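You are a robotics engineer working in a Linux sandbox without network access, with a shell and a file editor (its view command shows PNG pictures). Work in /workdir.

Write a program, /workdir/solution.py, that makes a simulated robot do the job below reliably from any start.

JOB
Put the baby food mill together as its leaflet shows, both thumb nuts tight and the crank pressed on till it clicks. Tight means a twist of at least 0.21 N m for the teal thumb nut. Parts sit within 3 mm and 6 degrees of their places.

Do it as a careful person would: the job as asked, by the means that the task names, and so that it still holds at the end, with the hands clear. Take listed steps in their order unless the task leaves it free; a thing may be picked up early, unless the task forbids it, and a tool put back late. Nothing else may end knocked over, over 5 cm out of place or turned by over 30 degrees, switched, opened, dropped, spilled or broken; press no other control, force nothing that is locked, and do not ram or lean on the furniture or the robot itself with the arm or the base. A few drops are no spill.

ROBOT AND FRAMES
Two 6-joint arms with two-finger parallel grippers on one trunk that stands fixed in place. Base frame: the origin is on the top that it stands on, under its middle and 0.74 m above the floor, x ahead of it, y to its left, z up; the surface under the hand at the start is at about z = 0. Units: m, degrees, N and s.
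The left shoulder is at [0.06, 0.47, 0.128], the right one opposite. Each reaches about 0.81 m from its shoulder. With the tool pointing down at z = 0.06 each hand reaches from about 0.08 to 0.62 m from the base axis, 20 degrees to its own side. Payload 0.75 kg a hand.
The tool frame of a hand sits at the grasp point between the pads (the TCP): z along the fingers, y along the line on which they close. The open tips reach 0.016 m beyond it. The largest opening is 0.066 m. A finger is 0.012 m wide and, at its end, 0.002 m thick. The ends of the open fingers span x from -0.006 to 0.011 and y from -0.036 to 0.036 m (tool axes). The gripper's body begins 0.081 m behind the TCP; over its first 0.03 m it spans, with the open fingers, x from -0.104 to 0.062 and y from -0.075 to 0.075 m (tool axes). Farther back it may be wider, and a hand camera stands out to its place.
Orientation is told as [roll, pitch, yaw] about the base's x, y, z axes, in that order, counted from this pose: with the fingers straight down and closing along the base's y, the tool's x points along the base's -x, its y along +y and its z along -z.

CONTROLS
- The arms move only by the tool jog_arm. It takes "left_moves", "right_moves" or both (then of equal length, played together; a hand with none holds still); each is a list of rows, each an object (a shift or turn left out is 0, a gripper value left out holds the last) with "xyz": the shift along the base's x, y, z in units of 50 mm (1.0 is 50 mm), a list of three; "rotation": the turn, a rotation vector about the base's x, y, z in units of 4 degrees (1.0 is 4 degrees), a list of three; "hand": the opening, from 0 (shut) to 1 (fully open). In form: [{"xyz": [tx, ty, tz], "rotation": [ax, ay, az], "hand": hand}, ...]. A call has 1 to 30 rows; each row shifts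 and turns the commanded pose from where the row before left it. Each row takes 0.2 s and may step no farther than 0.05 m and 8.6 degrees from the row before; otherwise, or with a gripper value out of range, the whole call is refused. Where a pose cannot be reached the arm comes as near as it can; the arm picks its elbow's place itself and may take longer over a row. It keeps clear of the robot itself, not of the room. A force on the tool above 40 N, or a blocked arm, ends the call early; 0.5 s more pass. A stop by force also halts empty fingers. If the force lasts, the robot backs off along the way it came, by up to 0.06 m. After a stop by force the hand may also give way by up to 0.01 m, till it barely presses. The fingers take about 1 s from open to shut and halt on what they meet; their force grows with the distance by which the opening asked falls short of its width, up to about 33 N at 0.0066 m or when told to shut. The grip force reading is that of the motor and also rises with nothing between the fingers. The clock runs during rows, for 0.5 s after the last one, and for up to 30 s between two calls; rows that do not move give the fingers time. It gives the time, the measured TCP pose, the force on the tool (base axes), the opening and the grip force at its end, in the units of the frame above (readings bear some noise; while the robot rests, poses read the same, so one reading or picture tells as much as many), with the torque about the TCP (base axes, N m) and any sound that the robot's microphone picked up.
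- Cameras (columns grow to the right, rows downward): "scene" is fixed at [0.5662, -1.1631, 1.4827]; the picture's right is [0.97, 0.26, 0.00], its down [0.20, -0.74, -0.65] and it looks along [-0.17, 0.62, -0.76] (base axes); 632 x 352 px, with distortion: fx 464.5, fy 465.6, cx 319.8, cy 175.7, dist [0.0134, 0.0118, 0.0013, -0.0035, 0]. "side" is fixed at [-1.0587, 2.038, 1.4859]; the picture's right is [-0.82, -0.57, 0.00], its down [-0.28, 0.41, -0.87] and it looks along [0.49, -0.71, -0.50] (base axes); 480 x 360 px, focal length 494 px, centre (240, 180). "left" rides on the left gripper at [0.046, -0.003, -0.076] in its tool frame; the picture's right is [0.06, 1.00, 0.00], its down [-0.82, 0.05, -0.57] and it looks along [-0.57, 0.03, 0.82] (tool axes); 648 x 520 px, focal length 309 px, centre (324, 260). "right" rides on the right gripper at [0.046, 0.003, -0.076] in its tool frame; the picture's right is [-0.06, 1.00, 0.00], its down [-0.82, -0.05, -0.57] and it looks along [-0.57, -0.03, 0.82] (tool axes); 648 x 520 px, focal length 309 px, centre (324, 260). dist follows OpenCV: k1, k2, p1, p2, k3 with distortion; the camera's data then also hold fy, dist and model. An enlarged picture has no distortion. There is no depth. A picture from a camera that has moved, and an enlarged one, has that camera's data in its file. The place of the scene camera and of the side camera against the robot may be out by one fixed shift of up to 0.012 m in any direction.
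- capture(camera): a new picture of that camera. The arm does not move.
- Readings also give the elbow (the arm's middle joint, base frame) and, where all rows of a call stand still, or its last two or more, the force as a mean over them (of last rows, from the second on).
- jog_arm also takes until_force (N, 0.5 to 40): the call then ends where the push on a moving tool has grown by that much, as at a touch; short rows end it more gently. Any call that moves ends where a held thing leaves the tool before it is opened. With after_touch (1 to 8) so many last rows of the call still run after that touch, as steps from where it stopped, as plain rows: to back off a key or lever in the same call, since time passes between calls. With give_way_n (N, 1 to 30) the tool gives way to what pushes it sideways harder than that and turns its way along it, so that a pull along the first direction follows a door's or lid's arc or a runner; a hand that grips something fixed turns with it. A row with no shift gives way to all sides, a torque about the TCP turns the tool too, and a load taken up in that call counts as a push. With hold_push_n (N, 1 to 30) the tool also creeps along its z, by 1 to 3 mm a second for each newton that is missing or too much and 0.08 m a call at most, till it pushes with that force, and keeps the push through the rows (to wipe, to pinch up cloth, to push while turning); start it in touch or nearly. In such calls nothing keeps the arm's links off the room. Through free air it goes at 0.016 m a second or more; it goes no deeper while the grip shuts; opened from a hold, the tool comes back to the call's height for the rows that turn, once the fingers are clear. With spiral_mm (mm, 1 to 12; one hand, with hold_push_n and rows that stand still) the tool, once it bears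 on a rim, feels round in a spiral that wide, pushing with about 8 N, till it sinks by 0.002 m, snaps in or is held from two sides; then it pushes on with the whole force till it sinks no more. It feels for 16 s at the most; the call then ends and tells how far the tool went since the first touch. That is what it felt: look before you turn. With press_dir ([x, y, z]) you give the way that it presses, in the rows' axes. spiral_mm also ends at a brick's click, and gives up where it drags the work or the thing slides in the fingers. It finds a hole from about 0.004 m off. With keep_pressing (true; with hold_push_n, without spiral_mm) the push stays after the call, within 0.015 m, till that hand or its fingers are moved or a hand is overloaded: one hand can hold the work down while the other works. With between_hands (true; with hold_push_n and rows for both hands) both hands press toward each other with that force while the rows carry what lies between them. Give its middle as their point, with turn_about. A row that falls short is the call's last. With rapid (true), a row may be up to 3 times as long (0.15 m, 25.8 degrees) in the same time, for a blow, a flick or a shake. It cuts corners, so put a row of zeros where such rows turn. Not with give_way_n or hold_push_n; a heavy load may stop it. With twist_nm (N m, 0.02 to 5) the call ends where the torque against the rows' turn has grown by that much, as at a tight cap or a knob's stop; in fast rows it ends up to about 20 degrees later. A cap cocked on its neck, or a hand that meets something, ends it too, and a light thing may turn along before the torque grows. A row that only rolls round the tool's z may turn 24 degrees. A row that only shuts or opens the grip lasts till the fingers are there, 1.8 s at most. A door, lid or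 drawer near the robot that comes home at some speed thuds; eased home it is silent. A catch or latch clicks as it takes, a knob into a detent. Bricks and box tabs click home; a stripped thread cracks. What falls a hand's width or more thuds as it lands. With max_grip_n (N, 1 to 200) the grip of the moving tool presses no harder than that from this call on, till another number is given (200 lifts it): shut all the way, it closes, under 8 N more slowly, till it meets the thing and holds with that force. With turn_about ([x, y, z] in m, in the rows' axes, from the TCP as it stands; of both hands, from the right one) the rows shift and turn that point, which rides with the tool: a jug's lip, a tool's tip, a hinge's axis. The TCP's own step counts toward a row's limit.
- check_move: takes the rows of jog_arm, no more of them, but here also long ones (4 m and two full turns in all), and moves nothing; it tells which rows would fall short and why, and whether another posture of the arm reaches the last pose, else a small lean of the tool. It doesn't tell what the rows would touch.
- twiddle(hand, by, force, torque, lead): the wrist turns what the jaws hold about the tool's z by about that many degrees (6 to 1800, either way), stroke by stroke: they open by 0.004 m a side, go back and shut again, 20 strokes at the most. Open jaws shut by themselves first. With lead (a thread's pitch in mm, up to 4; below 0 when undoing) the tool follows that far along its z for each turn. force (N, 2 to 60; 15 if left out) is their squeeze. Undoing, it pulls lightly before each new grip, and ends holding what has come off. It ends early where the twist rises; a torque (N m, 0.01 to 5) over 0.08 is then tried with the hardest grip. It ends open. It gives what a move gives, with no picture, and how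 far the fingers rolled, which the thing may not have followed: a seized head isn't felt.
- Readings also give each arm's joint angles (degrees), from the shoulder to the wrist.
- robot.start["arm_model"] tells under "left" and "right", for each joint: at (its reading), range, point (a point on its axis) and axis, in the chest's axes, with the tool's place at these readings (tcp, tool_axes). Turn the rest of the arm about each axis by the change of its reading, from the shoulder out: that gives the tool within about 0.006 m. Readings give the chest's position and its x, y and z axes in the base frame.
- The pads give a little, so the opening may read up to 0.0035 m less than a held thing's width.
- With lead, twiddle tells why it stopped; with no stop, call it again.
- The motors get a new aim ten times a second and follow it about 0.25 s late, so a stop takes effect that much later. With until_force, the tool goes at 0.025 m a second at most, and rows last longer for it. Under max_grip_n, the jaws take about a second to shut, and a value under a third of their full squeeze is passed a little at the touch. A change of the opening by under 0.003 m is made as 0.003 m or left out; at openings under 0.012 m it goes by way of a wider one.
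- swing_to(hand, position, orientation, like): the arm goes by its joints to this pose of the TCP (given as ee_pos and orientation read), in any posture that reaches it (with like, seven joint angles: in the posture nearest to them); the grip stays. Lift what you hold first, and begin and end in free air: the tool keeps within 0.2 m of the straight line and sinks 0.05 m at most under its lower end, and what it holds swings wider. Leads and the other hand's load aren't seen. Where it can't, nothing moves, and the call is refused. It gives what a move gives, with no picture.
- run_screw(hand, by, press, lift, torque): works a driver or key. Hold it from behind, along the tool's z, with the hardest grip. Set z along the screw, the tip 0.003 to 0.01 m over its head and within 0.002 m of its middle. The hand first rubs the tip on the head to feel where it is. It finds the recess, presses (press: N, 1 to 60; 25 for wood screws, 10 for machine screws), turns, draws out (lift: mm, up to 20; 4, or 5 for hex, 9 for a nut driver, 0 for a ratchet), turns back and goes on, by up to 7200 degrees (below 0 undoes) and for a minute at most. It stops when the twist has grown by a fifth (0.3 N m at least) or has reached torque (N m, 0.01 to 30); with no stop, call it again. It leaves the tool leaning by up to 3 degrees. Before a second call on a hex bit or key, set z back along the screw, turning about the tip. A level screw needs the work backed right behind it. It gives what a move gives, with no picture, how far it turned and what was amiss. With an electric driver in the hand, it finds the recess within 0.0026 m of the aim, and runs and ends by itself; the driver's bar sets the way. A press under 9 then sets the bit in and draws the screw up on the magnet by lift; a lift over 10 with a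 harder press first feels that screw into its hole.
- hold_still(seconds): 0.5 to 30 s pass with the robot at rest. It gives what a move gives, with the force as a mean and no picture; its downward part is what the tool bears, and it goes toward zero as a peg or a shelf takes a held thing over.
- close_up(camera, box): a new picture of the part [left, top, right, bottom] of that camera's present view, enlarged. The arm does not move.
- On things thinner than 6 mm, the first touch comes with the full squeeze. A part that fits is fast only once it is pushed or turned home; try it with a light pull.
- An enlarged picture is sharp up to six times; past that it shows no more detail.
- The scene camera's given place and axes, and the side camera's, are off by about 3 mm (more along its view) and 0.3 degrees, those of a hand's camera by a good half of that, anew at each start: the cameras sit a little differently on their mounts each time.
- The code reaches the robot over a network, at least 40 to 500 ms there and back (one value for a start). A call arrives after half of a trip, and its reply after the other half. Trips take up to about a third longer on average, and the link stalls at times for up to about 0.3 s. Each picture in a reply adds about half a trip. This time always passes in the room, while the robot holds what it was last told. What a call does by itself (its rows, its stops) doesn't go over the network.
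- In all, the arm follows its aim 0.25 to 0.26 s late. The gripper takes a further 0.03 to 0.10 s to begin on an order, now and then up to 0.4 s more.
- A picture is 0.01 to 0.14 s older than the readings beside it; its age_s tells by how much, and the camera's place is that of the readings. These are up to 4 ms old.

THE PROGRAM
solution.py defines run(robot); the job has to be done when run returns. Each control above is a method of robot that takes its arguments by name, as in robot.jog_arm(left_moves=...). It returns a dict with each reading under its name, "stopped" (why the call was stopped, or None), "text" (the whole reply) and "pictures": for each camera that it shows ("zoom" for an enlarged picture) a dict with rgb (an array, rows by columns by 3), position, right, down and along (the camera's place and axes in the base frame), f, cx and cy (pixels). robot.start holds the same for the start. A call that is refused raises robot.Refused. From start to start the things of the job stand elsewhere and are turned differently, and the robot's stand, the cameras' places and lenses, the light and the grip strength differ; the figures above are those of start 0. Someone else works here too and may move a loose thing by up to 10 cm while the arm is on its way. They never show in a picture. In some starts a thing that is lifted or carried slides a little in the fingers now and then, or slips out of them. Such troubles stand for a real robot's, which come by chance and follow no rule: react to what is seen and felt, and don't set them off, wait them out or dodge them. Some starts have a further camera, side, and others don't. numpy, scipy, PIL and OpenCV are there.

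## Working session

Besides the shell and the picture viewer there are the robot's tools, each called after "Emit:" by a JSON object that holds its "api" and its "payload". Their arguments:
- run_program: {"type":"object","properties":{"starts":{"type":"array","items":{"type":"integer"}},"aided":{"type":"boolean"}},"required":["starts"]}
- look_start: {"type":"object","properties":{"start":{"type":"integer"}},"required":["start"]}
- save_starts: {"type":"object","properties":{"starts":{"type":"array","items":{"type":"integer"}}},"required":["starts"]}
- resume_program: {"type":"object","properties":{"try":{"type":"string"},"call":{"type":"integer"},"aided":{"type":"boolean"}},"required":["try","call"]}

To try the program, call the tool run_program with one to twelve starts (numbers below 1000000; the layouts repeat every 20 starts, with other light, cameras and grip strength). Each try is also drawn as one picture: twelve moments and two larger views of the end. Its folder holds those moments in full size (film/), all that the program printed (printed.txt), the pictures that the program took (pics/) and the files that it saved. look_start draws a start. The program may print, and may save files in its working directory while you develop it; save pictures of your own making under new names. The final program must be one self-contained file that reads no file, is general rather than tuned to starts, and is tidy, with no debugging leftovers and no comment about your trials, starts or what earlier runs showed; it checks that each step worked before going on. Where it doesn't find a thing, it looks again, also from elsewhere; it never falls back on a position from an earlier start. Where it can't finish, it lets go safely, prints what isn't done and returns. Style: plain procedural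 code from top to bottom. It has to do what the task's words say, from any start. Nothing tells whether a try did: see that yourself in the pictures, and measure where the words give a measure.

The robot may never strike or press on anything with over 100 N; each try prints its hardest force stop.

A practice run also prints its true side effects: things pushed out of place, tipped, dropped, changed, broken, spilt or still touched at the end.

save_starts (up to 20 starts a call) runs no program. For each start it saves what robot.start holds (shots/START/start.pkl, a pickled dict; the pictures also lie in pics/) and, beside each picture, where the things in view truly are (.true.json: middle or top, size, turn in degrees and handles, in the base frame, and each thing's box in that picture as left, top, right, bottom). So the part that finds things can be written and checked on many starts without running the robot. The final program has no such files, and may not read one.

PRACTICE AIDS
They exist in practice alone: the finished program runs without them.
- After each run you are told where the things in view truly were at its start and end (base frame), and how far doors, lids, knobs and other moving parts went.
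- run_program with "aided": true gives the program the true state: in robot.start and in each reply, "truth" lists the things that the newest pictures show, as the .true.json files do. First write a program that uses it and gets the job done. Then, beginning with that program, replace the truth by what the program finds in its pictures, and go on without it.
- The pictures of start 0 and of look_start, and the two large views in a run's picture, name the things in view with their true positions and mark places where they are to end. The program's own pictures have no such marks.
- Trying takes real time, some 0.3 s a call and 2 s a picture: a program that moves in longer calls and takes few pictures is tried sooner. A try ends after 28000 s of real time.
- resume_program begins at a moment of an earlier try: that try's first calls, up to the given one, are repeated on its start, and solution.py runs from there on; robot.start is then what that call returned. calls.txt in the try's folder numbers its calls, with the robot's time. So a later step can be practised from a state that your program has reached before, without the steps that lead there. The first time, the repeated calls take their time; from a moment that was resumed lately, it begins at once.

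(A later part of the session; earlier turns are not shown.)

```bash
cd /workdir; cat src/e_room.py src/f_survey.py
```

```text
# ---------------------------------------------------------------- keeping clear

# The stand's pose and the parts on it, the kinds still wanted, the things that lie about, where the last part was seen,
# the poses of a hand that have come to nothing and how often the present step has failed.
world = dict(stand=None, fitted=[], wanted=[], loose=[], trays=[], last=np.zeros(3), failed=[], setbacks=0)
SWERVES = np.array([(x, y, z) for z in (0, 0.04, 0.09, 0.15, 0.22)
                    for x, y in ((0, 0), (-0.07, 0), (0.07, 0), (-0.14, 0), (0.14, 0), (0, 0.1), (0, -0.1))])


def mill(pose=None):
    """The stand and what has been put on it, as kinds and poses."""
    pose = world['stand'] if pose is None else pose
    return [] if pose is None else [(kind, pose @ seat) for kind, seat in [('stand', np.eye(4))] + world['fitted']]


def bodies(things):
    return [(MESHES[kind], pose) for kind, pose in things]


def lying(but=None):
    return [(thing['kind'], thing['pose']) for thing in world['loose'] if thing is not but]


def carried(hands=HANDS):
    return [(arms[hand]['held']['kind'], tool(hand) @ arms[hand]['held']['grip']) for hand in hands if arms[hand]['held']]


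@lru_cache(None)
def trunk():
    """Points on the robot's mast and on the feet of its arms, with the room that it keeps round them."""
    drums = [(np.zeros(3), 50, 600)] + [(arms[hand]['points'][0] * (1, 1, 0), r, h) for hand in HANDS for r, h in ((119, 90), (70, 170))]
    return np.vstack([at + cloud_of(solid(lathe('other', [(0, 0), (r, 0), (r, h), (0, h)], sides=16)), 12 * MM) for at, r, h in drums])


def scenery(but=None):
    """Points on all that stands still."""
    return np.vstack([trunk()] + [apply(pose, cloud(kind)) for kind, pose in mill() + lying(but) + world['trays']])


def obstacles(hand):
    """Points on all that this hand has to keep clear of."""
    other = OTHER[hand]
    places = chain(other, joints(other))[2]
    forearm = np.linspace(places[2], places[4], 20)[:, None] + 0.04 * np.r_[np.eye(3), -np.eye(3)]
    return np.vstack([scenery(), apply(tool(other), hand_cloud()), forearm.reshape(-1, 3)]
                     + [apply(pose, cloud(kind)) for kind, pose in carried([other])])


def floor(points):
    """The height of the table or tray under each point."""
    height = np.zeros(len(points))
    for _, pose in world['trays']:
        height[np.all(np.abs(apply(inv(pose), points)[:, :2]) < TRAY_HALF, 1)] = TRAY_FLOOR
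    return height


def room_ahead(points):
    """How far the points stay short of the leaflet and the pillar, which stand behind the work."""
    if world['stand'] is None:
        return 0.46 - points[:, 0]
    x, y, z = (points - world['stand'][:3, 3]).T
    leaflet = np.max([0.18 + 0.7 * z - x, -0.11 - y, y - 0.36], 0)
    return np.minimum(leaflet, np.max([0.23 - x, -0.31 - y, y + 0.1], 0))


def boxed(points, low, high):
    """Those of the points, given as columns, that lie in a box."""
    for axis in (2, 0, 1):
        points = points[:, (points[axis] > low[axis]) & (points[axis] < high[axis])]
    return points


def clearance(pose, width, points, load=()):
    """The room that a hand at this pose and the shells of its load have: to the table and its back, and to the points. 30 mm at the most."""
    shells = hand_model(width)['shells'] + list(load)
    corners = np.vstack([shell[0] for shell in shells])
    placed = apply(pose, corners)
    margins = np.concatenate([np.full(len(shell[0]), shell[2]) for shell in shells])
    bounds, least = (np.minimum(2 * (placed[:, 2] - floor(placed) + MM), room_ahead(placed)) - margins).min(initial=0.03), 0.03
    local = boxed(pose[:3, :3].T @ (points - pose[:3, 3]).T, corners.min(0) - 0.035, corners.max(0) + 0.035)
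    for corners, planes, margin in shells:
        close = boxed(local, corners.min(0) - max(least, 0) - margin, corners.max(0) + max(least, 0) + margin)
        least = min(least, (planes[:, :3] @ close + planes[:, 3:]).max(0).min(initial=1) - margin)
    return np.array([bounds, least])


def shifted(hand, q, shift):
    """Joint angles for the tool so shifted, and drawn in towards the shoulder as far as the reach demands."""
    pose = tool(hand, q)
    inward = unit((arms[hand]['points'][1] - pose[:3, 3]) * (1, 1, 0))
    for pull in (0, 0.03, 0.07, 0.12) if np.any(shift) else ():
        there = posture(hand, frame(shift + inward * pull) @ pose)
        if there is not None and abs(there[5] - q[5]) < 1:
            return there
    return q


def travel(hand, goal):
    """Take the arm to these joint angles, over or round whatever is in the way."""
    if goal is None:
        raise Trouble(f'the {hand} arm is at the end of its reach')
    arms[hand]['base'] = arms[hand]['footing']
    start, points, held = joints(hand), obstacles(hand), arms[hand]['held']
    load = [shell_of(apply(held['grip'], MESHES[held['kind']]['points']), 0)] if held else []
    ends = [(tool(hand, q), clearance(tool(hand, q), opening(hand), points, load)) for q in (start, goal)]

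    def spare(a, b, least=-1):
        """How much more room there is than needed on the way from a to b; the search stops below the least."""
        path, room = spaced(hand, a, b, 0.16), 0
        for q in path[3::4] + path[1::4] + path[::2] + [(p + q) / 2 for p, q in zip([a] + path, path)]:
            pose = tool(hand, q)
            needed = np.min([had + 0.3 * np.linalg.norm(gap(pose, end) * (1, 1, 0.3, 0.1, 0.1, 0.1)) - 2 * MM for end, had in ends], 0)
            room = min(room, *(clearance(pose, opening(hand), points, load) - np.minimum(0.02, needed)))
            if room < least:
                break
        return room

    @lru_cache(None)
    def leg(end, number):
        q = shifted(hand, (start, goal)[end], SWERVES[number])
        return q, spare((start, goal)[end], q, -0.012) if number else 0

    best = (-0.013, None)
    for pair in sorted(product(range(len(SWERVES)), repeat=2), key=lambda pair: np.abs(SWERVES[list(pair)] * (1.5, 1.5, 1)).sum()):
        (first, out), (last, back) = leg(0, pair[0]), leg(1, pair[1])
        if min(out, back) > best[0] + MM:
            room = min(out, back, spare(first, last, best[0] + MM))
            best = (room, [start, first, last, goal]) if room > best[0] + MM else best
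        if best[0] >= -MM:
            break
    if best[1] is None:
        raise Trouble(f'the {hand} hand finds no free way')
    path = [q for a, b in zip(best[1], best[1][1:]) if a is not b for q in spaced(hand, a, b, 0.16)]
    if not drive(hand, path, learn=0):
        reached = np.linalg.norm(path - joints(hand), axis=1).argmin()
        drive(hand, ([start] + path)[reached::-1][:4], learn=0)
        raise Trouble(f'the {hand} hand was stopped on its way')


def park(hand):
    pose = pointing((0.24, 0.36 * SIDE[hand], 0.26), -30 * SIDE[hand])
    if np.linalg.norm(gap(tool(hand), pose)[:3]) > 0.02:
        travel(hand, posture(hand, pose))


def wake(hand):
    """Rise a little by an absolute order, after which the arm's command is known exactly."""
    q = shifted(hand, joints(hand), 0.03 * UP)
    pose = chain(hand, q)[0] @ DOWN
    try:
        call('swing_to', hand=hand, position=pose[:3, 3].tolist(),
             orientation=Rotation.from_matrix(pose[:3, :3]).as_euler('xyz', degrees=True).tolist())
        arms[hand]['command'] = q
    except state['robot'].Refused:
        arms[hand]['command'] = joints(hand) + lag(hand, joints(hand), 0)
        drive(hand, spaced(hand, joints(hand), q, 0.06))


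# ---------------------------------------------------------------- looking

def lens(hand):
    """The camera's pose in the tool frame."""
    return arms[hand]['mount'] @ arms[hand]['lens']


def look(hand, point=None, span=None):
    """A view from this hand: all of it, or enlarged to a span round a point."""
    size, f = arms[hand]['size'], arms[hand]['f']
    local = None if point is None else apply(inv(tool(hand) @ lens(hand)), point)
    share = 1 if point is None else max(span / max(local[2], 0.01) * f / size[1], 1 / 6)
    if share > 0.8:
        picture = call('capture', camera=hand)['pictures'][hand]
    else:
        half = size * share / 2
        spot = np.clip(size / 2 + f * local[:2] / local[2], half, size - half)
        picture = call('close_up', camera=hand, box=np.r_[spot - half, spot + half].round().astype(int).tolist())['pictures']['zoom']
    view = view_of(picture, arms[hand]['gains'])
    q = joints(hand, view['camera'] @ inv(arms[hand]['lens']))
    view.update(hand=hand, q=q, tool=tool(hand, q), camera=tool(hand, q) @ lens(hand))
    view['hands'] = [(hand_model(opening(hand))['fingers'], view['tool']),
                     (hand_model(opening(OTHER[hand]))['whole'], tool(OTHER[hand]))]
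    return view


def vantages(hand, point, distance, ways, more=np.zeros((0, 3))):
    """Joint angles from which the camera has the point in the free part of its picture.

    Each way is an elevation, a bearing away from the arm's own and a spin about the line of sight, in degrees."""
    points = np.vstack([obstacles(hand), more])
    bearing = np.degrees(np.arctan2(*(point - arms[hand]['points'][0])[1::-1]))
    for elevation, swing, spin in ways:
        sight = frame(point) @ turn('z', bearing + swing) @ turn('y', elevation - 90) @ DOWN @ frame((0, 0, -distance))
        pose = sight @ turn('z', spin) @ turn('y', 14) @ frame(-lens(hand)[:3, 3])
        q = posture(hand, pose, 6)
        if q is not None and min(clearance(pose, opening(hand), points)) > 0.02:
            yield q


def face(hand, point, distance, elevations=(80, 68, 56, 45), swings=(0, 30, -30, 60, -60), spin=0):
    """Bring the camera to look at the point. Tells whether it could."""
    ways = [(elevation, swing, spin) for elevation in elevations for swing in swings]
    for q in vantages(hand, np.asarray(point, float), distance, ways):
        travel(hand, q)
        return True
    return False


def on_plane(view, spots, height):
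    through = rays(view, spots) @ view['camera'][:3, :3].T
    return view['camera'][:3, 3] + through * (height - view['camera'][2, 3]) / np.minimum(through[:, 2:], -1e-3)


def on_table(point):
    """Whether a part could lie here: not on the robot, not on the leaflet and not beyond the hands' reach."""
    behind = world['stand'] is not None and room_ahead(np.array([point * (1, 1, 0)]))[0] < 0
    on_robot = np.hypot(*point[:2]) < 0.06 or any(np.hypot(*(point - arms[hand]['points'][0])[:2]) < 0.105 for hand in HANDS)
    return -0.1 < point[0] < 0.62 and abs(point[1]) < 0.55 and not behind and not on_robot


def patches(view, kind, known):
    """Where patches of the kind's colour lie that the known things do not explain, the largest first."""
    wanted = view['maps'][COLOURS.index(KINDS[kind][0])] > 0.5
    wanted &= cv2.dilate(silhouette(view, bodies(known), KINDS[kind][0]) | silhouette(view, view['hands']), np.ones((9, 9))) == 0
    _, labels, stats, spots = cv2.connectedComponentsWithStats(cv2.morphologyEx(wanted.astype(np.uint8), cv2.MORPH_CLOSE, np.ones((5, 5))))
    found = []
    for area, spot in sorted(zip(stats[1:, 4], spots[1:].tolist()), reverse=True):
        point = on_plane(view, spot, 0.015)[0]
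        area *= (apply(inv(view['camera']), point)[2] / view['f']) ** 2
        if on_table(point) and 0.012 < area / extent(kind) ** 2 < 1.2:
            found.append(point)
    return found


def recognise(view, kind, point, known, doubt=(3, 6)):
    """The pose in which a part of this kind best explains the picture near the point, with a score up to one.

    doubt is that about its height (mm) and its lean (degrees)."""
    colour, is_round, downs = KINDS[kind]
    mesh, others = MESHES[kind], view['hands'] + bodies(known)
    shrink = int(np.clip(extent(kind) / 40 * view['f'] / np.linalg.norm(view['camera'][:3, 3] - point), 1, 8))
    votes = {}
    for name in [colour] + ['steel'] * (kind == 'paddle'):
        seen = view['maps'][COLOURS.index(name)] + 0.7 * gleam(view, name)
        free = 1 - (silhouette(view, view['hands']) | silhouette(view, bodies(known), name))
        votes[name] = np.pad(shrunk((2 * seen - 1) * free, shrink), 12)
    guesses = []
    for number, down in enumerate(downs):
        for yaw in range(0, 1 if is_round and not down[0] else 360, 18):
            pose = turn('z', yaw) @ resting(kind, down)
            pose = frame((*(point - heart(kind, pose))[:2], 2 * MM)) @ pose
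            masks = {name: shrunk(silhouette(view, [(mesh, pose)], name), shrink) for name in votes}
            x, y, w, h = cv2.boundingRect(np.uint8(sum(masks.values()) > 0))
            if w:
                fits = sum(cv2.matchTemplate(votes[name][y:y + h + 24, x:x + w + 24], masks[name][y:y + h, x:x + w], cv2.TM_CCORR)
                           for name in votes)
                _, score, _, shift = cv2.minMaxLoc(fits)
                spot = pixels(view, middle(kind, pose))
                a, b = on_plane(view, [spot, spot + shrink * (np.array(shift) - 12)], middle(kind, pose)[2])
                guesses.append((score, number, frame(b - a) @ pose))
    guesses.sort(key=lambda guess: -guess[0])
    tried, best = [], (0.0, None)
    for score, number, pose in guesses:
        if tried.count(number) < 2 and (score > 0.4 * guesses[0][0] or len(tried) < 3):
            tried.append(number)
            move, share, _ = fit([view], [(mesh, pose)], others, frame(middle(kind, pose)), (8, 8, doubt[0], doubt[1], doubt[1], 15),
                                 max(4, extent(kind) / MM / 18), 400)
            score = share * overlap(view, kind, move @ pose, others) * (0.88 if number else 1)
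            best = max(best, (score, move @ pose), key=lambda pair: pair[0])
    return best


def overlap(view, kind, pose, others):
    """How much of a part's own colour shows where it should, and no more of it just round about; from zero to one."""
    colour = COLOURS.index(KINDS[kind][0])
    flat = pixels(view, apply(pose, MESHES[kind]['points']))
    low, high = flat.min(0) - 0.12 * np.ptp(flat, axis=0), flat.max(0) + 0.12 * np.ptp(flat, axis=0)
    spots = np.stack(np.meshgrid(*np.linspace(np.maximum(low, 0), np.minimum(high, view['size'] - 1), 44).T), -1).reshape(-1, 2)
    spots = spots[np.all((spots >= 0) & (spots <= view['size'] - 1), 1)]
    _, colours, _, owner = cast(view, [(MESHES[kind], pose)] + others, spots)
    seen, shine = (image[tuple(spots.round().astype(int).T[::-1])] for image in (view['maps'][colour], gleam(view, KINDS[kind][0])))
    own = (owner == 0) & (colours == colour)
    return float(seen[own].sum() / max(np.sum(1 - shine[own]) + seen[owner < 0].sum(), 8))


# ---------------------------------------------------------------- calibration

TABLE = np.array([0.89, 1.0, 0.85])


def balance(hand, view):
    """Set the camera's white balance by the pale green of the table."""
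    spots = np.mgrid[:view['size'][0]:4, :view['size'][1]:4].reshape(2, -1).T
    colours = view['raw'][spots[:, 1], spots[:, 0]]
    near = np.linalg.norm(on_plane(view, spots, 0) - (0.25, 0, 0), axis=1) < 0.24
    colours = colours[near & (colours.max(1) < 0.95) & (colours.max(1) > 0.25) & (colours.min(1) > 0.65 * colours.max(1))]
    if len(colours) > 200:
        greenness = colours[:, 1] / (colours[:, 0] + colours[:, 2])
        table = np.median(colours[greenness > np.percentile(greenness, 60)], 0)
        arms[hand]['gains'] = np.clip(TABLE * table[1] / table, 0.85, 1.15)


def find_stand(hand, swing):
    """The first sight of the stand, with a camera whose place is only roughly known."""
    for x, y in ((0.28, 0.04), (0.28, 0.2), (0.28, -0.12), (0.16, 0.04), (0.38, 0.04)):
        if face(hand, (x, y, 0.03), 0.4, (66, 56, 46), (swing, 0)):
            view = look(hand)
            for point in patches(view, 'stand', [])[:2]:
                score, pose = recognise(view, 'stand', point, [], (20, 6))
                if score > 0.3:
                    return view, pose if pose[1, 0] < 0 else pose @ turn('z', 180)
    raise Trouble('the stand is not to be seen')


def adjust(sightings):
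    """Find the joint offsets, the arms' footings and the stand's place that best agree with all sights of the stand."""
    doubt = np.r_[np.radians([2.5] * 6), [3 * MM] * 3, np.radians([0.3] * 3), [0.5 * MM] * 3, np.radians([0.2] * 3)]
    first = world['stand']

    def misses(x):
        world['stand'] = frame((*(first[:2, 3] + x[36:38] * 0.1), 0)) @ turn('z', np.degrees(np.arctan2(first[1, 0], first[0, 0]) + x[38]))
        for hand, values in zip(HANDS, x[:36].reshape(2, 18) * doubt):
            arms[hand].update(offsets=values[:6], footing=motion(values[6:12]), base=motion(values[6:12]),
                              mount=motion(values[12:] + arms[hand]['fingers']))
        return np.concatenate([x] + [weight @ step_of(inv(world['stand']) @ tool(hand, q) @ lens(hand) @ seen)
                                     for hand, q, seen, weight in sightings])

    misses(least_squares(misses, np.zeros(39), max_nfev=8).x)


def calibrate(hand, earlier):
    """Let the hand look at the stand from several sides, and at its own fingertips. Gives all sightings so far."""
    shifts = []
    for swing in (0, 25, -25):
        sightings = []
        for way in (None, (75, 0, 0), (60, 0, 0), (60, 35, 50), (65, -30, -55), (44, -30, 0), (44, 35, -15)):
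            if way is None:
                view, pose = find_stand(hand, swing)
                balance(hand, view)
            elif face(hand, middle('stand', world['stand']) - 0.02 * UP, 0.31, (way[0], way[0] - 12, way[0] - 22), (way[1], way[1] / 2, 0), way[2]):
                view, pose = look(hand), world['stand']
            else:
                continue
            move = fit([view], [(hand_model(OPEN)['blades'], view['tool'])], [], view['tool'], (3, 3, 3, 0.1, 0.1, 0.1), 6)[0]
            shifts.append(step_of(inv(view['tool']) @ inv(move) @ view['tool'] @ arms[hand]['mount']))
            arms[hand]['fingers'] = np.r_[np.median(shifts, 0)[:3], 0, 0, 0]
            if way:
                pose = fit([view], bodies(mill(pose)), view['hands'], pose, (4, 4, 4, 1, 1, 1), 8)[0] @ pose
            move, share, doubt = fit([view], bodies(mill(pose)), view['hands'], pose, (20, 20, 20, 5, 5, 5), 2)
            if share > 0.5 and (way is None or np.linalg.norm(gap(world['stand'], move @ pose) * (1, 1, 1, 0.2, 0.2, 0.2)) < 0.012):
                doubt += np.diag(np.r_[[0.3 * MM] * 3, np.radians([0.1] * 3)] ** 2)
                sightings.append((hand, view['q'], inv(view['camera']) @ move @ pose, np.linalg.cholesky(np.linalg.inv(doubt)).T))
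                world['stand'] = world['stand'] if earlier or way else pose
                adjust(earlier + sightings)
            elif way is None:
                break
        if len(sightings) > 3:
            return earlier + sightings
    raise Trouble(f'the {hand} camera does not see the stand well enough')


# ---------------------------------------------------------------- finding the parts

def sweep(hand, places):
    """Views from above of these places on the table."""
    for x, y in places:
        ahead = -np.degrees(np.arctan2(y - arms[hand]['points'][0, 1], x - arms[hand]['points'][0, 0]))
        if face(hand, (x, y, 0), 0.36, (82, 72, 62, 50), (ahead, ahead / 2, 0)):
            yield look(hand)


def find_tray(hand, views):
    """Note where the tray on this hand's side lies, since its rim is in the fingers' way."""
    cell = 2 * MM
    grid = np.stack(np.meshgrid(np.arange(0.05, 0.6, cell), np.arange(0, 0.55, cell) * SIDE[hand], 6 * MM, indexing='ij'), -1)[:, :, 0]
    votes = np.zeros(grid.shape[:2], np.float32)
    for view in views:
        image = (2 * view['maps'][COLOURS.index('tray')] - 1) * (1 - silhouette(view, view['hands'] + bodies(mill() + lying())))
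        votes += cv2.remap(image, pixels(view, grid).astype(np.float32), None, cv2.INTER_LINEAR)
    best = (0.3, None)
    for yaw in range(-20, 21):
        offsets = apply(turn('z', -yaw), np.mgrid[-85:86, -85:86, :1].reshape(3, -1).T * (cell, cell * SIDE[hand], 0))
        inside = np.all(np.abs(offsets[:, :2]) < TRAY_HALF, 1).reshape(171, 171)
        _, score, _, (j, i) = cv2.minMaxLoc(cv2.filter2D(np.clip(votes, -1, 1), -1, np.float32(inside / inside.sum()), borderType=cv2.BORDER_CONSTANT))
        best = max(best, (score, frame(grid[i, j] * (1, 1, 0)) @ turn('z', yaw)), key=lambda pair: pair[0])
    if best[1] is not None:
        world['trays'].append((hand + ' tray', best[1]))


def in_plain_view(view, kind, pose):
    spots = pixels(view, apply(pose, cloud(kind)[::len(cloud(kind)) // 40]))
    spots = spots[np.all((spots > 0) & (spots < view['size']), 1)]
    depth = cast(view, view['hands'] + bodies(mill()), spots)[0]
    return np.sum(depth > apply(inv(view['camera']), pose[:3, 3])[2]) > 36


def take_stock(view):
    """Bring the list of loose parts up to date with what the view shows."""
    known = view['hands'] + bodies(mill())
    world['loose'] = [thing for thing in world['loose']
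                      if not in_plain_view(view, thing['kind'], thing['pose']) or overlap(view, thing['kind'], thing['pose'], known) > 0.12]
    seen = []
    for kind in world['wanted']:
        for point in patches(view, kind, mill())[:6]:
            score, pose = recognise(view, kind, point, mill())
            if score > 0.25 and on_table(middle(kind, pose)):
                seen.append(dict(kind=kind, pose=pose, score=score))
    for thing in seen:
        note(thing)


def note(thing):
    """Add a sighting to the loose parts, unless a better one lies in the same place."""
    centre = middle(thing['kind'], thing['pose'])
    rivals = [other for other in world['loose']
              if np.linalg.norm(middle(other['kind'], other['pose']) - centre) < 0.4 * min(extent(thing['kind']), extent(other['kind']))]
    if all(other['score'] < thing['score'] + 0.15 * (other['kind'] == thing['kind']) for other in rivals):
        world['loose'] = [other for other in world['loose'] if not any(other is rival for rival in rivals)] + [thing]


def survey(hand):
    """Look over this hand's side of the table."""
    views = []
    for view in sweep(hand, [(x, 0.28 * SIDE[hand]) for x in (0.13, 0.28, 0.43)]):
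        take_stock(view)
        views.append(view)
    return views
```

```bash
cd /workdir; cat src/g_plan.py src/h_pick.py
```

```text
# ---------------------------------------------------------------- choosing a grasp

ANY = tuple(range(0, 360, 15))
ACROSS = (0, 180)
TILTS = (0, 8, 16, 25, 35, 45, 55, 65, 80)

# Where the pads may take each kind: the point, the bearings about the part's axis, the cant of the hand (90 degrees to take
# a lying part by its ends), the width and the cost of this choice.
GRASPS = dict(
    cup=[((0, 0, 34), ANY, 0, 54, 0)],
    hopper=[((x, 0, z), bearings, 0, 21, cost) for x in (-POST, POST) for z, bearings, cost in ((48, ACROSS, 0), (22, (90, 270), 4))],
    sieve=[((0, 0, 12), ANY, 0, 14, 0)],
    paddle=[((0, 0, 45), ANY, 0, 8, 0), ((0, 0, 57), ANY, 0, 8, 0.3), ((0, 0, 34), ANY, 0, 8, 0.3)],
    sleeve=[((0, 0, 15), ANY, 0, 18, 0)] + [((0, 0, 12.5), ANY, cant, 25, 1) for cant in (-90, 90)],
    bridge=[((x, 0, 8), ACROSS, 0, 16, abs(x) / 25) for x in (-24, 24, -45, 45)],
    nut=[((0, 0, 11), ANY, 0, 29, 0)],
    crank=[((0, 0, 14), ACROSS, 0, 25, 0), ((36, 0, 35), ANY, 0, 16, 1)] + [((0, 0, 11.5), ANY, cant, 23, 0) for cant in (-90, 90)])
# The same for parts that lie upside down.
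UNDERSIDES = dict(
    cup=[((0, 0, 18), ANY, 180, 54, 0)],
    hopper=[((x, 0, 16), (0, 90, 180, 270), 180, 21, 0) for x in (-POST, POST)],
    sieve=[((0, 0, 1.5), ANY, 180, 62, 0)],
    nut=[((0, 0, 8), ANY, 180, 29, 0)],
    crank=[((0, 0, 8), ANY, 180, 25, 0)])
SQUEEZE = dict(cup=14)
DETOUR = 6


def effort(hand, pose, width, points, *shifts):
    """How awkward it is for the hand to be at this pose and to go by each of the shifts; infinite if it cannot."""
    q = rough_posture(hand, pose) if pose[2, 2] < -0.15 else None
    ways = [q] if q is None else [rough_posture(hand, frame(shift) @ pose, 3) for shift in shifts]
    if any(way is None or abs(way[5] - q[5]) > 1 for way in ways):
        return np.inf
    elbow, roll, spin = np.degrees([min(way[2] for way in ways + [q]), q[3], q[5]])
    room = min(clearance(pose, width, points)) / MM if elbow > 34 else 0
    for shift in shifts:
        room = min(room, min(clearance(frame(shift) @ pose, width, points)) / MM + 2) if room > 1 else room
    cost = (max(0, 7 - room) / 2.5) ** 2 + (max(0, 80 - elbow) / 20) ** 2 + (roll / 60) ** 2 + (spin / 150) ** 2
    cost += 3 * sum(np.linalg.norm(pose[:3, 3] - other[:3, 3]) < 0.015 and np.linalg.norm(gap(pose, other)[3:]) < 0.35 for other in world['failed'])
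    return cost if room > 1 else np.inf


def near(points, pose):
    return points[np.linalg.norm(points - pose[:3, 3], axis=1) < 0.3]


def best_goal(hand, grip_pose, width, goals, rise, points, memory):
    """Of the goals, each a cost and a pose for a part held thus, the easiest for the hand, with its whole cost."""
    best = (np.inf, None)
    for cost, goal in goals:
        if cost < best[0]:
            pose = goal @ inv(grip_pose)
            key = (hand, width, np.round(pose * 2000).astype(int).tobytes())
            if key not in memory:
                memory[key] = effort(hand, pose, width + 8, points, rise * UP)
            best = min(best, (cost + memory[key], goal), key=lambda pair: pair[0])
    return best


@lru_cache(None)
def grasps(kind, up):
    """The grasps that come from above on a part whose own direction up is this, the cheapest first."""
    level = np.degrees(np.arctan2(up[1], up[0])) % 15 if np.hypot(up[0], up[1]) > 0.3 else 0
    tilts = (0,) if kind == 'nut' and up[2] > 0.9 else {sign * tilt for tilt in TILTS for sign in (1, -1)}
    found = []
    for (point, bearings, cant, width, cost), tilt in product(UNDERSIDES.get(kind, ()) if up[2] < -0.5 else GRASPS[kind], tilts):
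        for bearing in () if cant % 180 and tilt else bearings:
            axes = turn('z', bearing + level * (bearings is ANY)) @ turn('x', cant) @ turn('y', tilt) @ DOWN
            _, roll, slant = up @ axes[:3, :3]
            for depth, shallow in ((6, 0), (3.5, 0.8), (1.5, 2.5)) if slant < -0.3 and abs(roll) < (0.55 if up[2] < -0.5 else 0.3) else ():
                grasp = frame(np.array(point) * MM) @ axes @ frame(np.array([-0.5 if kind == 'nut' else -PAD, 0, depth - TIP]) * MM)
                found.append((cost + shallow + (tilt / 40) ** 2 + 2 * (1 + slant) + 12 * roll ** 2, width, grasp))
    return sorted(found, key=lambda option: option[0])


def choose(kind, pose, points, goals, rise, memory, limit=30):
    """The hand and the grasp that best take a part from this pose to one of the goals and to a height above it; or None."""
    here = np.vstack([near(points, pose), apply(pose, cloud(kind))])
    best = dict(cost=limit)
    for (cost, width, grasp), hand in product(grasps(kind, tuple(pose[2, :3].round(2))), HANDS):
        at, key = pose @ grasp, (hand, grasp.tobytes())
        for spread, narrow in ((min(width + 20, OPEN), 0), (min(width + 9, OPEN), 1)):
            if cost + narrow + memory.get(key, goals[0][0]) < best['cost']:
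                taking = cost + narrow + effort(hand, at, spread, here, 0.03 * UP, -0.06 * at[:3, 2])
                if key not in memory and taking + goals[0][0] < best['cost']:
                    memory[key] = best_goal(hand, inv(grasp), width, goals, rise, points, memory)[0]
                if taking + memory.get(key, np.inf) < best['cost']:
                    best = dict(cost=taking + memory[key], hand=hand, grasp=grasp, width=width, spread=spread)
    return best if 'hand' in best else None


def spun(kind, pose):
    """The goals that a pose stands for, as the part may be turned about the upright; the leaflet's way comes first."""
    spins = sorted(ACROSS if kind in ON_POSTS else ANY, key=lambda spin: min(spin, 360 - spin))
    off = dict(paddle=lambda spin: min(spin % 180, -spin % 180), crank=lambda spin: min(spin, 360 - spin)).get(kind, lambda spin: 0)
    return [(np.sign(off(spin)) * 2 + off(spin) / 90, pose @ turn('z', spin)) for spin in spins]


def free_places(kind, down, points):
    """A few poses, each with its cost, in which a part can rest on the table or a tray with this side down."""
    attitude = resting(kind, down)
    radius = np.linalg.norm(apply(attitude, MESHES[kind]['points'])[:, :2], axis=1).max()
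    points = points[::3]
    needed = np.where(points[:, 2] < 0.08, radius, 0.06)
    places, chosen = [], []
    for x, y in product(np.arange(0.1, 0.46, 0.015), np.arange(-0.3, 0.35, 0.015)):
        place = np.array([[x, y, 0]])
        room = min((np.hypot(*(points - place)[:, :2].T) - needed).min(), room_ahead(place)[0] - max(radius, 0.06))
        reach = max(np.hypot(*(place - arms[hand]['points'][0])[0, :2]) for hand in HANDS)
        if room > 0.005:
            places.append((max(0, 0.04 - room) / 0.02, max(0, reach - 0.5) / 0.03, place[0] + UP * floor(place)[0]))
    for cramped, _, place in sorted(places, key=lambda option: option[0] + option[1]):
        if len(chosen) < 8 and all(np.linalg.norm(place - other[:3, 3] + attitude[:3, 3]) > 0.08 for _, other in chosen):
            chosen.append((cramped / 2, frame(place) @ attitude))
    return chosen


def swivelled(kind, pose, degrees):
    """The pose, turned about the upright through the part's middle."""
    centre = frame(middle(kind, pose))
    return centre @ turn('z', degrees) @ inv(centre) @ pose


def rim_under(thing):
    """Where a sleeve stands astride a tray's rim, on which it wedges: a frame at its foot, with x along the rim and y outwards."""
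    for _, tray in world['trays'] if thing['kind'] == 'sleeve' and thing['pose'][2, 2] > 0.7 else ():
        x, y, _ = apply(inv(tray), thing['pose'][:3, 3])
        beyond = np.array([y, -x, -y, x]) - np.tile(TRAY_HALF[::-1] - 2 * MM, 2)
        if abs(beyond.max()) < 8 * MM:
            return frame(thing['pose'][:3, 3], (tray @ turn('z', 90 * beyond.argmax()))[:3, :3])
    return None


def plan_rocking(thing, rim, points):
    """A grasp along the rim, with the sways that lever first one wall of the sleeve off it and then the other."""
    best = dict(cost=np.inf)
    for hand, way, bearing, tilt in product(HANDS, ACROSS, (90, -90), (0, 20, -20)):
        at = rim @ frame((0, 0, 8 * MM)) @ turn('z', bearing) @ turn('y', tilt) @ DOWN @ frame((-PAD * MM, 0, -TIP * MM))
        edge = rim @ turn('z', way) @ frame((9 * MM, 0, 0))
        sways = [raised(edge @ turn('y', lean) @ inv(edge), max(0, 18 - lean) * back * 0.3 * MM)
                 for back, leans in enumerate((range(8, 41, 4), (28, 20, 14, 8, 3, -2, -6))) for lean in leans]
        cost = abs(tilt) / 10 + sum(effort(hand, raised(pose, 6 * MM), width, points, 0.03 * UP)
                                    for pose, width in ((at, 38), (sways[8] @ at, 18), (sways[-1] @ at, 18)))
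        if cost < best['cost']:
            best = dict(cost=cost, hand=hand, grasp=inv(thing['pose']) @ at, width=18, spread=38, sways=sways, rim=rim)
    return best if 'hand' in best else None


def halfway_sides(kind, pose):
    """The sides on which a part that lies thus may be set down, to be taken anew."""
    sides = sorted((down for down in KINDS[kind][2] if abs(unit(down)[2]) < 0.5), key=lambda down: down @ pose[2, :3])
    if KINDS[kind][1] and pose[2, 2] < -0.5:
        outward = min((pose[:3, 3] - arms[hand]['points'][0] for hand in HANDS), key=np.linalg.norm) @ pose[:3, :3]
        return [unit(outward * (sign, sign, 0)) - 0.7 * UP * (kind == 'sieve') for sign in (1, -1)]
    if kind == 'crank' or pose[2, 2] < -0.5:
        return sides[:1 + (pose[2, 2] < -0.5)]
    return [-UP] + sides[:int(pose[2, 2] < 0.7)]


def plan_for(thing, goals, rise):
    """How to take a part. With it, where the part is better set down and taken anew, the goals for that."""
    kind, pose, points, memory = thing['kind'], thing['pose'], scenery(thing), {}
    if rim_under(thing) is not None:
        return plan_rocking(thing, rim_under(thing), points), None
    direct = choose(kind, pose, points, goals, rise, memory)
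    limit = direct['cost'] - DETOUR if direct else 45
    stops = []
    for down in halfway_sides(kind, pose):
        alike_all_round = down[2] == -1 and kind not in ON_POSTS
        for cost, place in free_places(kind, down, points) if limit > 2 else ():
            for spin in range(0, 360, 360 if alike_all_round else 30):
                enough = min([limit, 16] + [stop[0] + 3 for stop in stops])
                onward = choose(kind, swivelled(kind, place, spin), points, goals, rise, memory, enough - cost)
                if onward or pose[2, 2] < -0.5:
                    stops += [(cost + (onward['cost'] if onward else 12), swivelled(kind, place, spin + more))
                              for more in (ANY if alike_all_round else (0,))]
    stops = sorted(stops, key=lambda stop: stop[0])[:200 if pose[2, 2] < -0.5 else 120]
    detour = choose(kind, pose, points, stops, 0.03, {}, limit) if stops else None
    if not direct and not detour:
        stops = [(cost, swivelled(kind, place, spin)) for cost, place in free_places(kind, -pose[2, :3], scenery()) for spin in ANY[::2]]
        detour = choose(kind, pose, points, stops, 0.03, {}, limit) if stops else None
    return (detour, stops) if detour else (direct, None)


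# ---------------------------------------------------------------- taking and setting down

# Elevations and bearings from which a part may be looked at; each pair is another side of it.
ASPECTS = [((62, 72, 52), (0, 30, -30, 60, -60)), ((50, 40, 75), (45, -45, 20, -20)), ((66, 80, 50), (-60, 60, -95, 95, 0))]


def forget(thing):
    world['loose'] = [other for other in world['loose'] if other is not thing]


def close_look(hand, kind, pose):
    return look(hand, middle(kind, pose), 1.3 * extent(kind) + 0.02)


def evidence(view, kind, pose):
    """Above zero where the part's telltale edge shows as the pose has it, below zero where it is missing."""
    line = outline(view, bodies([(kind, pose)]), view['hands'], 400)
    radii = np.linalg.norm(apply(inv(pose), line['points'])[:, :2], axis=1)
    columns, rows = line['spots'][np.abs(radii / MM - TELLTALES[kind][0]) < 0.7].round().astype(int).T
    slope = cv2.dilate(np.linalg.norm(np.gradient(view['lab'][..., 0]), axis=0), np.ones((5, 5)))
    return np.sum(np.minimum(slope[rows, columns], 3) - 1.5) / max(len(radii), 1)


def right_way_round(view, kind, pose):
    """The pose itself, or turned end for end where the view speaks for that."""
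    if kind not in TELLTALES:
        return pose
    other = pose @ frame((0, 0, TELLTALES[kind][1] * MM)) @ turn('x', 180)
    other = fit([view], bodies([(kind, other)]), view['hands'], frame(middle(kind, other)), (2, 2, 1, 3, 3, 3), 2, 400)[0] @ other
    return other if evidence(view, kind, other) > evidence(view, kind, pose) + 0.03 else pose


def inspect(thing):
    """Look closely at a part that was seen before, and note just how it lies. Tells whether it is still there."""
    kind, point = thing['kind'], middle(thing['kind'], thing['pose'])
    first, distance = world['setbacks'] % len(ASPECTS), 0.15 + 0.6 * extent(kind)
    for hand in sorted(HANDS, key=lambda hand: -point[1] * SIDE[hand]):
        park(OTHER[hand])
        for elevations, swings in ASPECTS[first:] + ASPECTS[:first]:
            if face(hand, point, distance, elevations, swings) or face(hand, point, 1.4 * distance, elevations, swings):
                view = close_look(hand, kind, thing['pose'])
                places = patches(view, kind, mill())[:1] + [heart(kind, thing['pose'])]
                score, pose = max([recognise(view, kind, place, mill()) for place in places], key=lambda pair: pair[0])
                if score > max(0.35, 0.5 - 0.05 * world['setbacks']):
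                    thing.update(pose=right_way_round(view, kind, pose), score=score)
                    return True
                take_stock(look(hand))
                if not any(other is thing for other in world['loose']):
                    return False
    forget(thing)
    return False


def find(kind, towards):
    """A loose part of this kind, freshly seen; of several, the one nearest to a point."""
    places = [(hand, (x, y * SIDE[hand])) for y in (0.08, 0.28, 0.45) for x in (0.15, 0.3, 0.43) for hand in HANDS]
    for _ in range(40):
        things = [thing for thing in world['loose'] if thing['kind'] == kind]
        if things:
            thing = min(things, key=lambda thing: np.linalg.norm(thing['pose'][:3, 3] - towards) + max(0, 0.75 - thing['score']) * 3)
            if inspect(thing):
                return thing
        elif places:
            hand, place = min(places, key=lambda pair: np.linalg.norm(pair[1] - world['last'][:2]))
            places.remove((hand, place))
            park(OTHER[hand])
            for view in sweep(hand, [place]):
                take_stock(view)
    raise Trouble(f'the {kind} is nowhere to be seen')


def sharpen(hand, thing):
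    """Refine where a part lies, as the hand comes near it."""
    kind, pose = thing['kind'], thing['pose']
    view = close_look(hand, kind, pose)
    others = view['hands'] + bodies(mill() + lying(thing))
    move, share, _ = fit([view], bodies([(kind, pose)]), others, frame(middle(kind, pose)), (3, 3, 2, 1.5, 1.5, 3), 5)
    if share * overlap(view, kind, move @ pose, others) < min(0.4, 0.55 * thing['score']):
        raise Trouble(f'the {kind} is not where it was')
    thing['pose'] = right_way_round(view, kind, move @ pose)
    if thing['pose'][:3, 2] @ pose[:3, 2] < 0:
        raise Trouble(f'the {kind} lies the other way round')


def holds(hand):
    held = arms[hand]['held']
    return held is not None and abs(opening(hand) - held['width']) < 5


def see_load(hand, views, strict=True):
    """Measure how the part sits in the fingers, in which it may have slid or swung. Gives its pose."""
    held = arms[hand]['held']
    if not holds(hand):
        raise Trouble(f"the {held['kind']} has left the fingers")
    kind, pose = held['kind'], tool(hand) @ held['grip']
    others = [(hand_model(opening(hand))['fingers'], tool(hand))] + bodies(mill())
    pads = tool(hand) @ frame((PAD * MM, 0, (TIP - 4) * MM))
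    small = extent(kind) < 0.06
    depth, lean = 3 if len(views) > 1 else 0.2 if small else 1, 0.02 if small else 2
    guesses = [(0, pose, 4, lean), (0.02, tool(hand) @ held['taken'], 4, lean), (0.04, pose, 9, lean)]
    for drop, swing in ((5, 0), (0, 6), (0, -6), (10, 0), (0, 14), (0, -14), (0, 25), (0, -25), (0, 40), (0, -40)):
        guesses.append((0.1 + abs(swing) / 300, raised(pads @ turn('y', swing) @ inv(pads) @ pose, -drop * MM), 4, 2))
    best = (0, pose)
    for doubt, guess, search, lean in guesses:
        if best[0] + 2 * doubt < 0.85:
            move, share, _ = fit(views, bodies([(kind, guess)]), others, pads @ turn('y', -35), (3, 1.5, depth, lean, lean, lean), search)
            best = max(best, (share - doubt, move @ guess), key=lambda pair: pair[0])
    if best[0] > 0.4:
        held['grip'] = inv(tool(hand)) @ best[1]
    elif strict:
        raise Trouble(f'the {kind} does not sit in the fingers as it should')
    return tool(hand) @ held['grip']


def work_loose(hand, plan):
    """Rock the held part slowly off the rim, and see that the tray stays behind as it is lifted."""
    gripped = tool(hand)
    for sway in plan['sways']:
        glide(hand, sway @ gripped, 0.03, 0)
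        call('hold_still', seconds=7)
    glide(hand, raised(gripped, 0.04), learn=0)
    view = look(hand)
    beside = [[(x * MM, y * MM, 4 * MM) for x in (-65, -55, -45, 45, 55, 65)] for y in (-6, 8)]
    spots = pixels(view, apply(view['tool'] @ inv(gripped) @ plan['rim'], beside)).astype(np.float32)
    inside, outside = cv2.remap(view['maps'][COLOURS.index('tray')], spots, None, cv2.INTER_LINEAR).mean(1)
    if inside - outside > 0.6:
        glide(hand, gripped, learn=0)
        let_go(hand)
        raise Trouble('the sleeve is still wedged on the tray')
    arms[hand]['held']['grip'] = inv(tool(hand)) @ raised(tool(hand) @ arms[hand]['held']['grip'], 2 * MM)


def eased(pose, width, points):
    """A grasping pose, swung about the pads where that keeps the hand clear."""
    pads = pose @ frame((PAD * MM, 0, (TIP - 4) * MM))
    poses = {swing: pads @ turn('y', swing) @ inv(pads) @ pose for swing in range(-10, 11, 2)}
    return poses[max(poses, key=lambda swing: min(*clearance(poses[swing], width, points), 4 * MM) - abs(swing) * 0.4 * MM)]


def pick(thing, plan):
    hand, grasp, kind = plan['hand'], plan['grasp'], thing['kind']
    world['failed'].append(thing['pose'] @ grasp)
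    park(OTHER[hand])
    grip(hand, plan['spread'])
    travel(hand, posture(hand, thing['pose'] @ grasp @ frame((0, 0, -0.06))))
    for back in (0.022, 0):
        sharpen(hand, thing)
        aim = eased(thing['pose'] @ grasp, plan['spread'], scenery(thing))
        miss = glide(hand, aim @ frame((0, 0, -back)), learn=0.3 * (back > 0), within=(9, 9) if back else (0.9, 1.3))
    if np.linalg.norm(miss[:3]) > 4 * MM:
        raise Trouble(f'the fingers do not get round the {kind}')
    taken = inv(tool(hand)) @ thing['pose']
    arms[hand]['held'] = dict(kind=kind, width=plan['width'], grip=taken, taken=taken, home=thing['pose'])
    world['last'] = thing['pose'][:3, 3]
    grip(hand, 0, SQUEEZE.get(kind, 200))
    if not holds(hand):
        raise Trouble(f'the fingers have missed the {kind}')
    forget(thing)
    if 'sways' in plan:
        work_loose(hand, plan)
    else:
        glide(hand, raised(tool(hand), 0.03), learn=0)
    see_load(hand, [look(hand)])
    world['failed'].pop()


def let_go(hand, width=0, back=0.03):
    """Open the fingers a little and draw them off what they held."""
    grip(hand, max(opening(hand) + 11, width))
    arms[hand]['held'] = None
    glide(hand, tool(hand) @ frame((0, 0, -back)))


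def carry_to(hand, goals, height):
    """Bring the held part over the easiest of the goals. Gives that goal."""
    held = arms[hand]['held']
    goal = best_goal(hand, held['grip'], held['width'], goals, height, scenery(), {})[1]
    if goal is None:
        raise Trouble(f"the {held['kind']} is held so that it cannot be put in place")
    travel(hand, posture(hand, raised(goal, height) @ inv(held['grip'])))
    return goal


def set_down(hand, goals):
    held = arms[hand]['held']
    goal = carry_to(hand, goals, 0.02)
    see_load(hand, [look(hand)], strict=False)
    for height in (4 * MM, -1 * MM):
        glide(hand, raised(goal, height) @ inv(held['grip']), 0.04, 0.3 * (height > 0), (9, 2))
    world['loose'].append(dict(kind=held['kind'], pose=goal, score=0.9))
    world['last'] = goal[:3, 3]
    let_go(hand)


def put_aside(hand):
    """Set the held part down on a free place."""
    kind = arms[hand]['held']['kind']
    places = free_places(kind, KINDS[kind][2][2] if kind == 'crank' else -UP, scenery())
    set_down(hand, [(cost, swivelled(kind, place, spin)) for cost, place in places for spin in ANY])


def put_back(hand):
    """Set the held part down where and how it was taken."""
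    held = arms[hand]['held']
    pose = held['home'] @ inv(held['taken'])
    sag = (apply(held['home'], cloud(held['kind'])) - apply(pose @ held['grip'], cloud(held['kind'])))[:, 2].max()
    travel(hand, posture(hand, raised(pose, 0.03)))
    glide(hand, raised(pose, max(sag, 0)))
    world['last'] = held['home'][:3, 3]
    let_go(hand)


def put_here(hand):
    """Take the held part straight down until something bears it, and leave it there."""
    kind, pose = carried([hand])[0]
    below = shifted(hand, joints(hand), -UP * apply(pose, cloud(kind))[:, 2].min())
    send(hand, [below + lag(hand, below, 0)], until_force=8)
    world['last'] = tool(hand)[:3, 3]
    let_go(hand)
```

```bash
cd /workdir; cat src/i_fit.py; python -m pyflakes solution.py 2>&1 | head
```

```text
# ---------------------------------------------------------------- putting a part in its place

# For each kind: the height of its seat, the part that it goes into or onto, and the heights over its seat at which it is
# first held, at which it meets that part, and at which it is checked on the way down.
FITS = dict(
    cup=(17.3, 'stand', 30, 6.5, ()),
    hopper=(72, 'stand', 100, 75, (70, 55, 40, 20)),
    sieve=(79, 'hopper', 60, 8, ()),
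    paddle=(82, 'sieve', 55, 14, (9,)),
    sleeve=(103, 'paddle', 76, 55, (50, 38, 20)),
    bridge=(129, 'stand', 52, 29, (22, 14, 7)),
    nut=(149, 'stand', 20, 5, ()),
    crank=(146.5, 'bridge', 32, 12, (7,)))
# Where a part is tried, from its seat, as long as it does not go in.
PROBES = np.array([(0, 0, 0), (-0.8, -0.8, 0), (0.8, 0.8, 0), (-0.8, 0.8, 0), (0.8, -0.8, 0)]) * MM


def seat_of(kind, x):
    """Where a part belongs, given how the one under it truly sits."""
    height, under = FITS[kind][:2]
    mouth = (0, 0, 76 * MM if under == 'paddle' else 10 * MM)
    offset = next((apply(seat, mouth) for name, seat in world['fitted'] if name == under), np.zeros(3))
    return world['stand'] @ frame((offset[0] + x * MM, offset[1], height * MM))


def register(view, spread=(2, 2, 2, 0.3, 0.3, 0.3), search=5):
    """Correct the calibration of the view's hand, for its present posture, by how the mill shows in the view."""
    move, share, _ = fit([view], bodies(mill()), view['hands'] + bodies(carried()), raised(world['stand'], 0.08), spread, search)
    if share > 0.35:
        arms[view['hand']]['base'] = inv(move) @ arms[view['hand']]['base']
        view.update(camera=inv(move) @ view['camera'], tool=inv(move) @ view['tool'])
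        view['hands'][0] = (view['hands'][0][0], view['tool'])
    return view


def likely_stands(view):
    """Where the stand may be: first where it was, then where the colours of the mill match the view best."""
    yield world['stand']
    spots = np.mgrid[:view['size'][0]:8, :view['size'][1]:8].reshape(2, -1).T
    depth, colours, _, owner = cast(view, bodies(mill()), spots)
    points = apply(inv(world['stand']) @ view['camera'], rays(view, spots) * depth[:, None])[owner >= 0]

    def match(pose):
        columns, rows = np.clip(pixels(view, apply(pose, points)), 0, view['size'] - 1).astype(int).T
        return view['maps'][colours[owner >= 0], rows, columns].sum()

    shifts = np.arange(-100, 101, 10) * MM
    yield max((world['stand'] @ frame((x, y, 0)) @ turn('z', yaw) for x, y, yaw in product(shifts, shifts, range(-32, 33, 8))), key=match)


def follow_stand(view):
    """Note where the stand is now, should it have been pushed."""
    needed = 0.45
    for guess in likely_stands(view):
        move, share, _ = fit([view], bodies(mill(guess)), view['hands'] + bodies(carried()), guess, (10, 10, 1.5, 0.3, 0.3, 5), 10)
        step = step_of(inv(world['stand']) @ move @ guess)
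        if share > needed:
            if np.linalg.norm(step * (1, 1, 0, 0, 0, 0.2)) > 6 * MM:
                world['stand'] = world['stand'] @ motion(step * (1, 1, 0, 0, 0, 1))
            return
        needed = max(needed, share + 0.25)


def watch(hand, kind, goal):
    """Bring this hand's camera to where it best sees the other hand put a part in its place."""
    other, entry = OTHER[hand], FITS[kind][3] * MM
    marks = cloud(kind)[::len(cloud(kind)) // 50]
    poses = [raised(goal, height) for height in (0, entry)]
    tools = [pose @ inv(arms[other]['held']['grip']) for pose in poses]
    point, best = middle(kind, poses[1]), (-1, None)
    ways = list(product((20, 32, 45, 58, 70), (0, 25, -25, 50, -50), (0,)))
    sweep_of_hand = np.vstack([apply(pose, hand_cloud()) for pose in tools])
    for q in list(vantages(hand, point, 0.23, ways, sweep_of_hand)) or vantages(hand, point, 0.31, ways, sweep_of_hand):
        view = dict(camera=tool(hand, q) @ lens(hand), f=1, centre=0)
        score = 0.5 * np.sin(np.radians(angle(view['camera'][:3, 3] - point, (tools[1] @ lens(other))[:3, 3] - point)))
        for pose, holder in zip(poses, tools):
            points = apply(pose, marks)
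            depth = cast(view, [(hand_model(opening(other))['whole'], holder)] + bodies(mill()), pixels(view, points))[0]
            score += np.mean(depth > apply(inv(view['camera']), points)[:, 2])
        best = max(best, (score, q), key=lambda pair: pair[0])
    state['watching'] = best[1] is not None
    if state['watching']:
        travel(hand, best[1])
        view = look(hand, middle('stand', world['stand']), 0.24)
        follow_stand(view)
        register(view)


def both_views(hand, kind, pose):
    """Views of a part at the mill from the working hand and from the watching one."""
    views = [register(look(hand))]
    if state['watching']:
        views.append(register(look(OTHER[hand], middle(kind, pose), max(0.11, extent(kind))), (0.5, 0.5, 0.5, 0.1, 0.1, 0.1), 2))
    return views


def alike(goal, pose):
    """The goal, turned about its axis to the bearing that the pose has."""
    R = goal[:3, :3].T @ pose[:3, :3]
    return goal @ turn('z', np.degrees(np.arctan2(R[1, 0] - R[0, 1], R[0, 0] + R[1, 1])))


def line_up(hand, kind, goal, height):
    """Hold the part just over its place, and right on its axis, as both cameras see it."""
    held = arms[hand]['held']
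    for count in range(5):
        pose = see_load(hand, both_views(hand, kind, tool(hand) @ held['grip']))
        goal = goal if kind in ON_POSTS else alike(goal, pose)
        miss = gap(pose, raised(goal, height))
        if np.linalg.norm(miss * (1, 1, 0.3, 0.03, 0.03, 0.05)) < (1.2 + 0.3 * count) * MM:
            break
        glide(hand, raised(goal, max(height, pose[2, 3] - goal[2, 3] - 0.035)) @ inv(held['grip']), within=(0.7, 2))
    return goal


def lower(hand, kind, goal, heights):
    """Lower the part by stages. Tells whether it went all the way without meeting anything."""
    for height in heights:
        miss = glide(hand, raised(goal, height * MM) @ inv(arms[hand]['held']['grip']), 0.03, 0, (9, 4 if height > 0 else 2))
        if miss[2] < -4.5 * MM:
            return False
    return True


def insert(hand, kind, x):
    """Put the held part in its place and let go."""
    _, _, first, entry, stages = FITS[kind]
    state['goal'] = seat_of(kind, x)
    spin = inv(world['stand']) @ carry_to(hand, spun(kind, seat_of(kind, x)), first * MM)
    see_load(hand, [look(hand)])
    watch(OTHER[hand], kind, world['stand'] @ spin)
    state['goal'] = world['stand'] @ spin
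    for offset, following in zip(PROBES, np.roll(PROBES, -1, 0)):
        aim = line_up(hand, kind, frame(offset) @ state['goal'], (entry + 4.5) * MM)
        goal = state['goal'] = frame(-offset) @ aim
        if lower(hand, kind, aim, stages + (2, -1)):
            if see_load(hand, both_views(hand, kind, goal), strict=False)[2, 3] - goal[2, 3] < 4.5 * MM:
                return let_go(hand)
        glide(hand, raised(frame(following) @ goal, (entry + 5) * MM) @ inv(arms[hand]['held']['grip']), 0.04, 0)
    world['failed'].append(goal @ inv(arms[hand]['held']['grip']))
    raise Trouble(f'the {kind} does not go into its place')


def sits(pose, goal):
    return np.linalg.norm(gap(pose, goal)[:3] * (1, 1, 0.8)) < 3 * MM and angle(pose[:3, 2], goal[:3, 2]) < 5.5


def sight_at_mill(views, kind, goal):
    """The pose in which a part best shows at the mill, in its place or stuck above it, with a score up to one."""
    others = views[0]['hands'][:1] + bodies(mill())
    best = (0, goal)
    for height in range(0, int(FITS[kind][3]) + 7, 7):
        guess = raised(goal, height * MM)
        move, share, _ = fit(views, bodies([(kind, guess)]), others, guess, (2, 2, 6, 3, 3, 5), 5)
        colour = max(overlap(view, kind, move @ guess, view['hands'] + bodies(mill())) for view in views)
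        best = max(best, (share * min(1, 0.4 + colour) - 0.1 * (not sits(move @ guess, goal)), move @ guess), key=lambda pair: pair[0])
        if best[0] > 0.55:
            break
    return best


def look_at_mill(kind, goal, views):
    """How a part lies at the mill, by these views and by others while they leave doubt; None if it is not there."""
    best = sight_at_mill(views, kind, goal) if views else (0, goal)
    for hand, elevations in (('left', (58, 50)), ('right', (58, 50)), ('left', (72, 42))):
        if best[0] > 0.45 and sits(best[1], goal):
            break
        park(OTHER[hand])
        if face(hand, middle(kind, goal), 0.14 + 0.6 * extent(kind), elevations, (40, -40, 0)):
            stand, view = world['stand'], look(hand)
            follow_stand(view)
            moved = world['stand'] @ inv(stand)
            goal = moved @ goal
            score, pose = sight_at_mill([register(view), close_look(hand, kind, goal)][1:], kind, goal)
            best = max((best[0] - 0.05, moved @ best[1]), (score, pose), key=lambda pair: pair[0])
    return (best[1], sits(best[1], goal)) if best[0] > 0.3 else (None, False)
python3.13: No module named pyflakes
```

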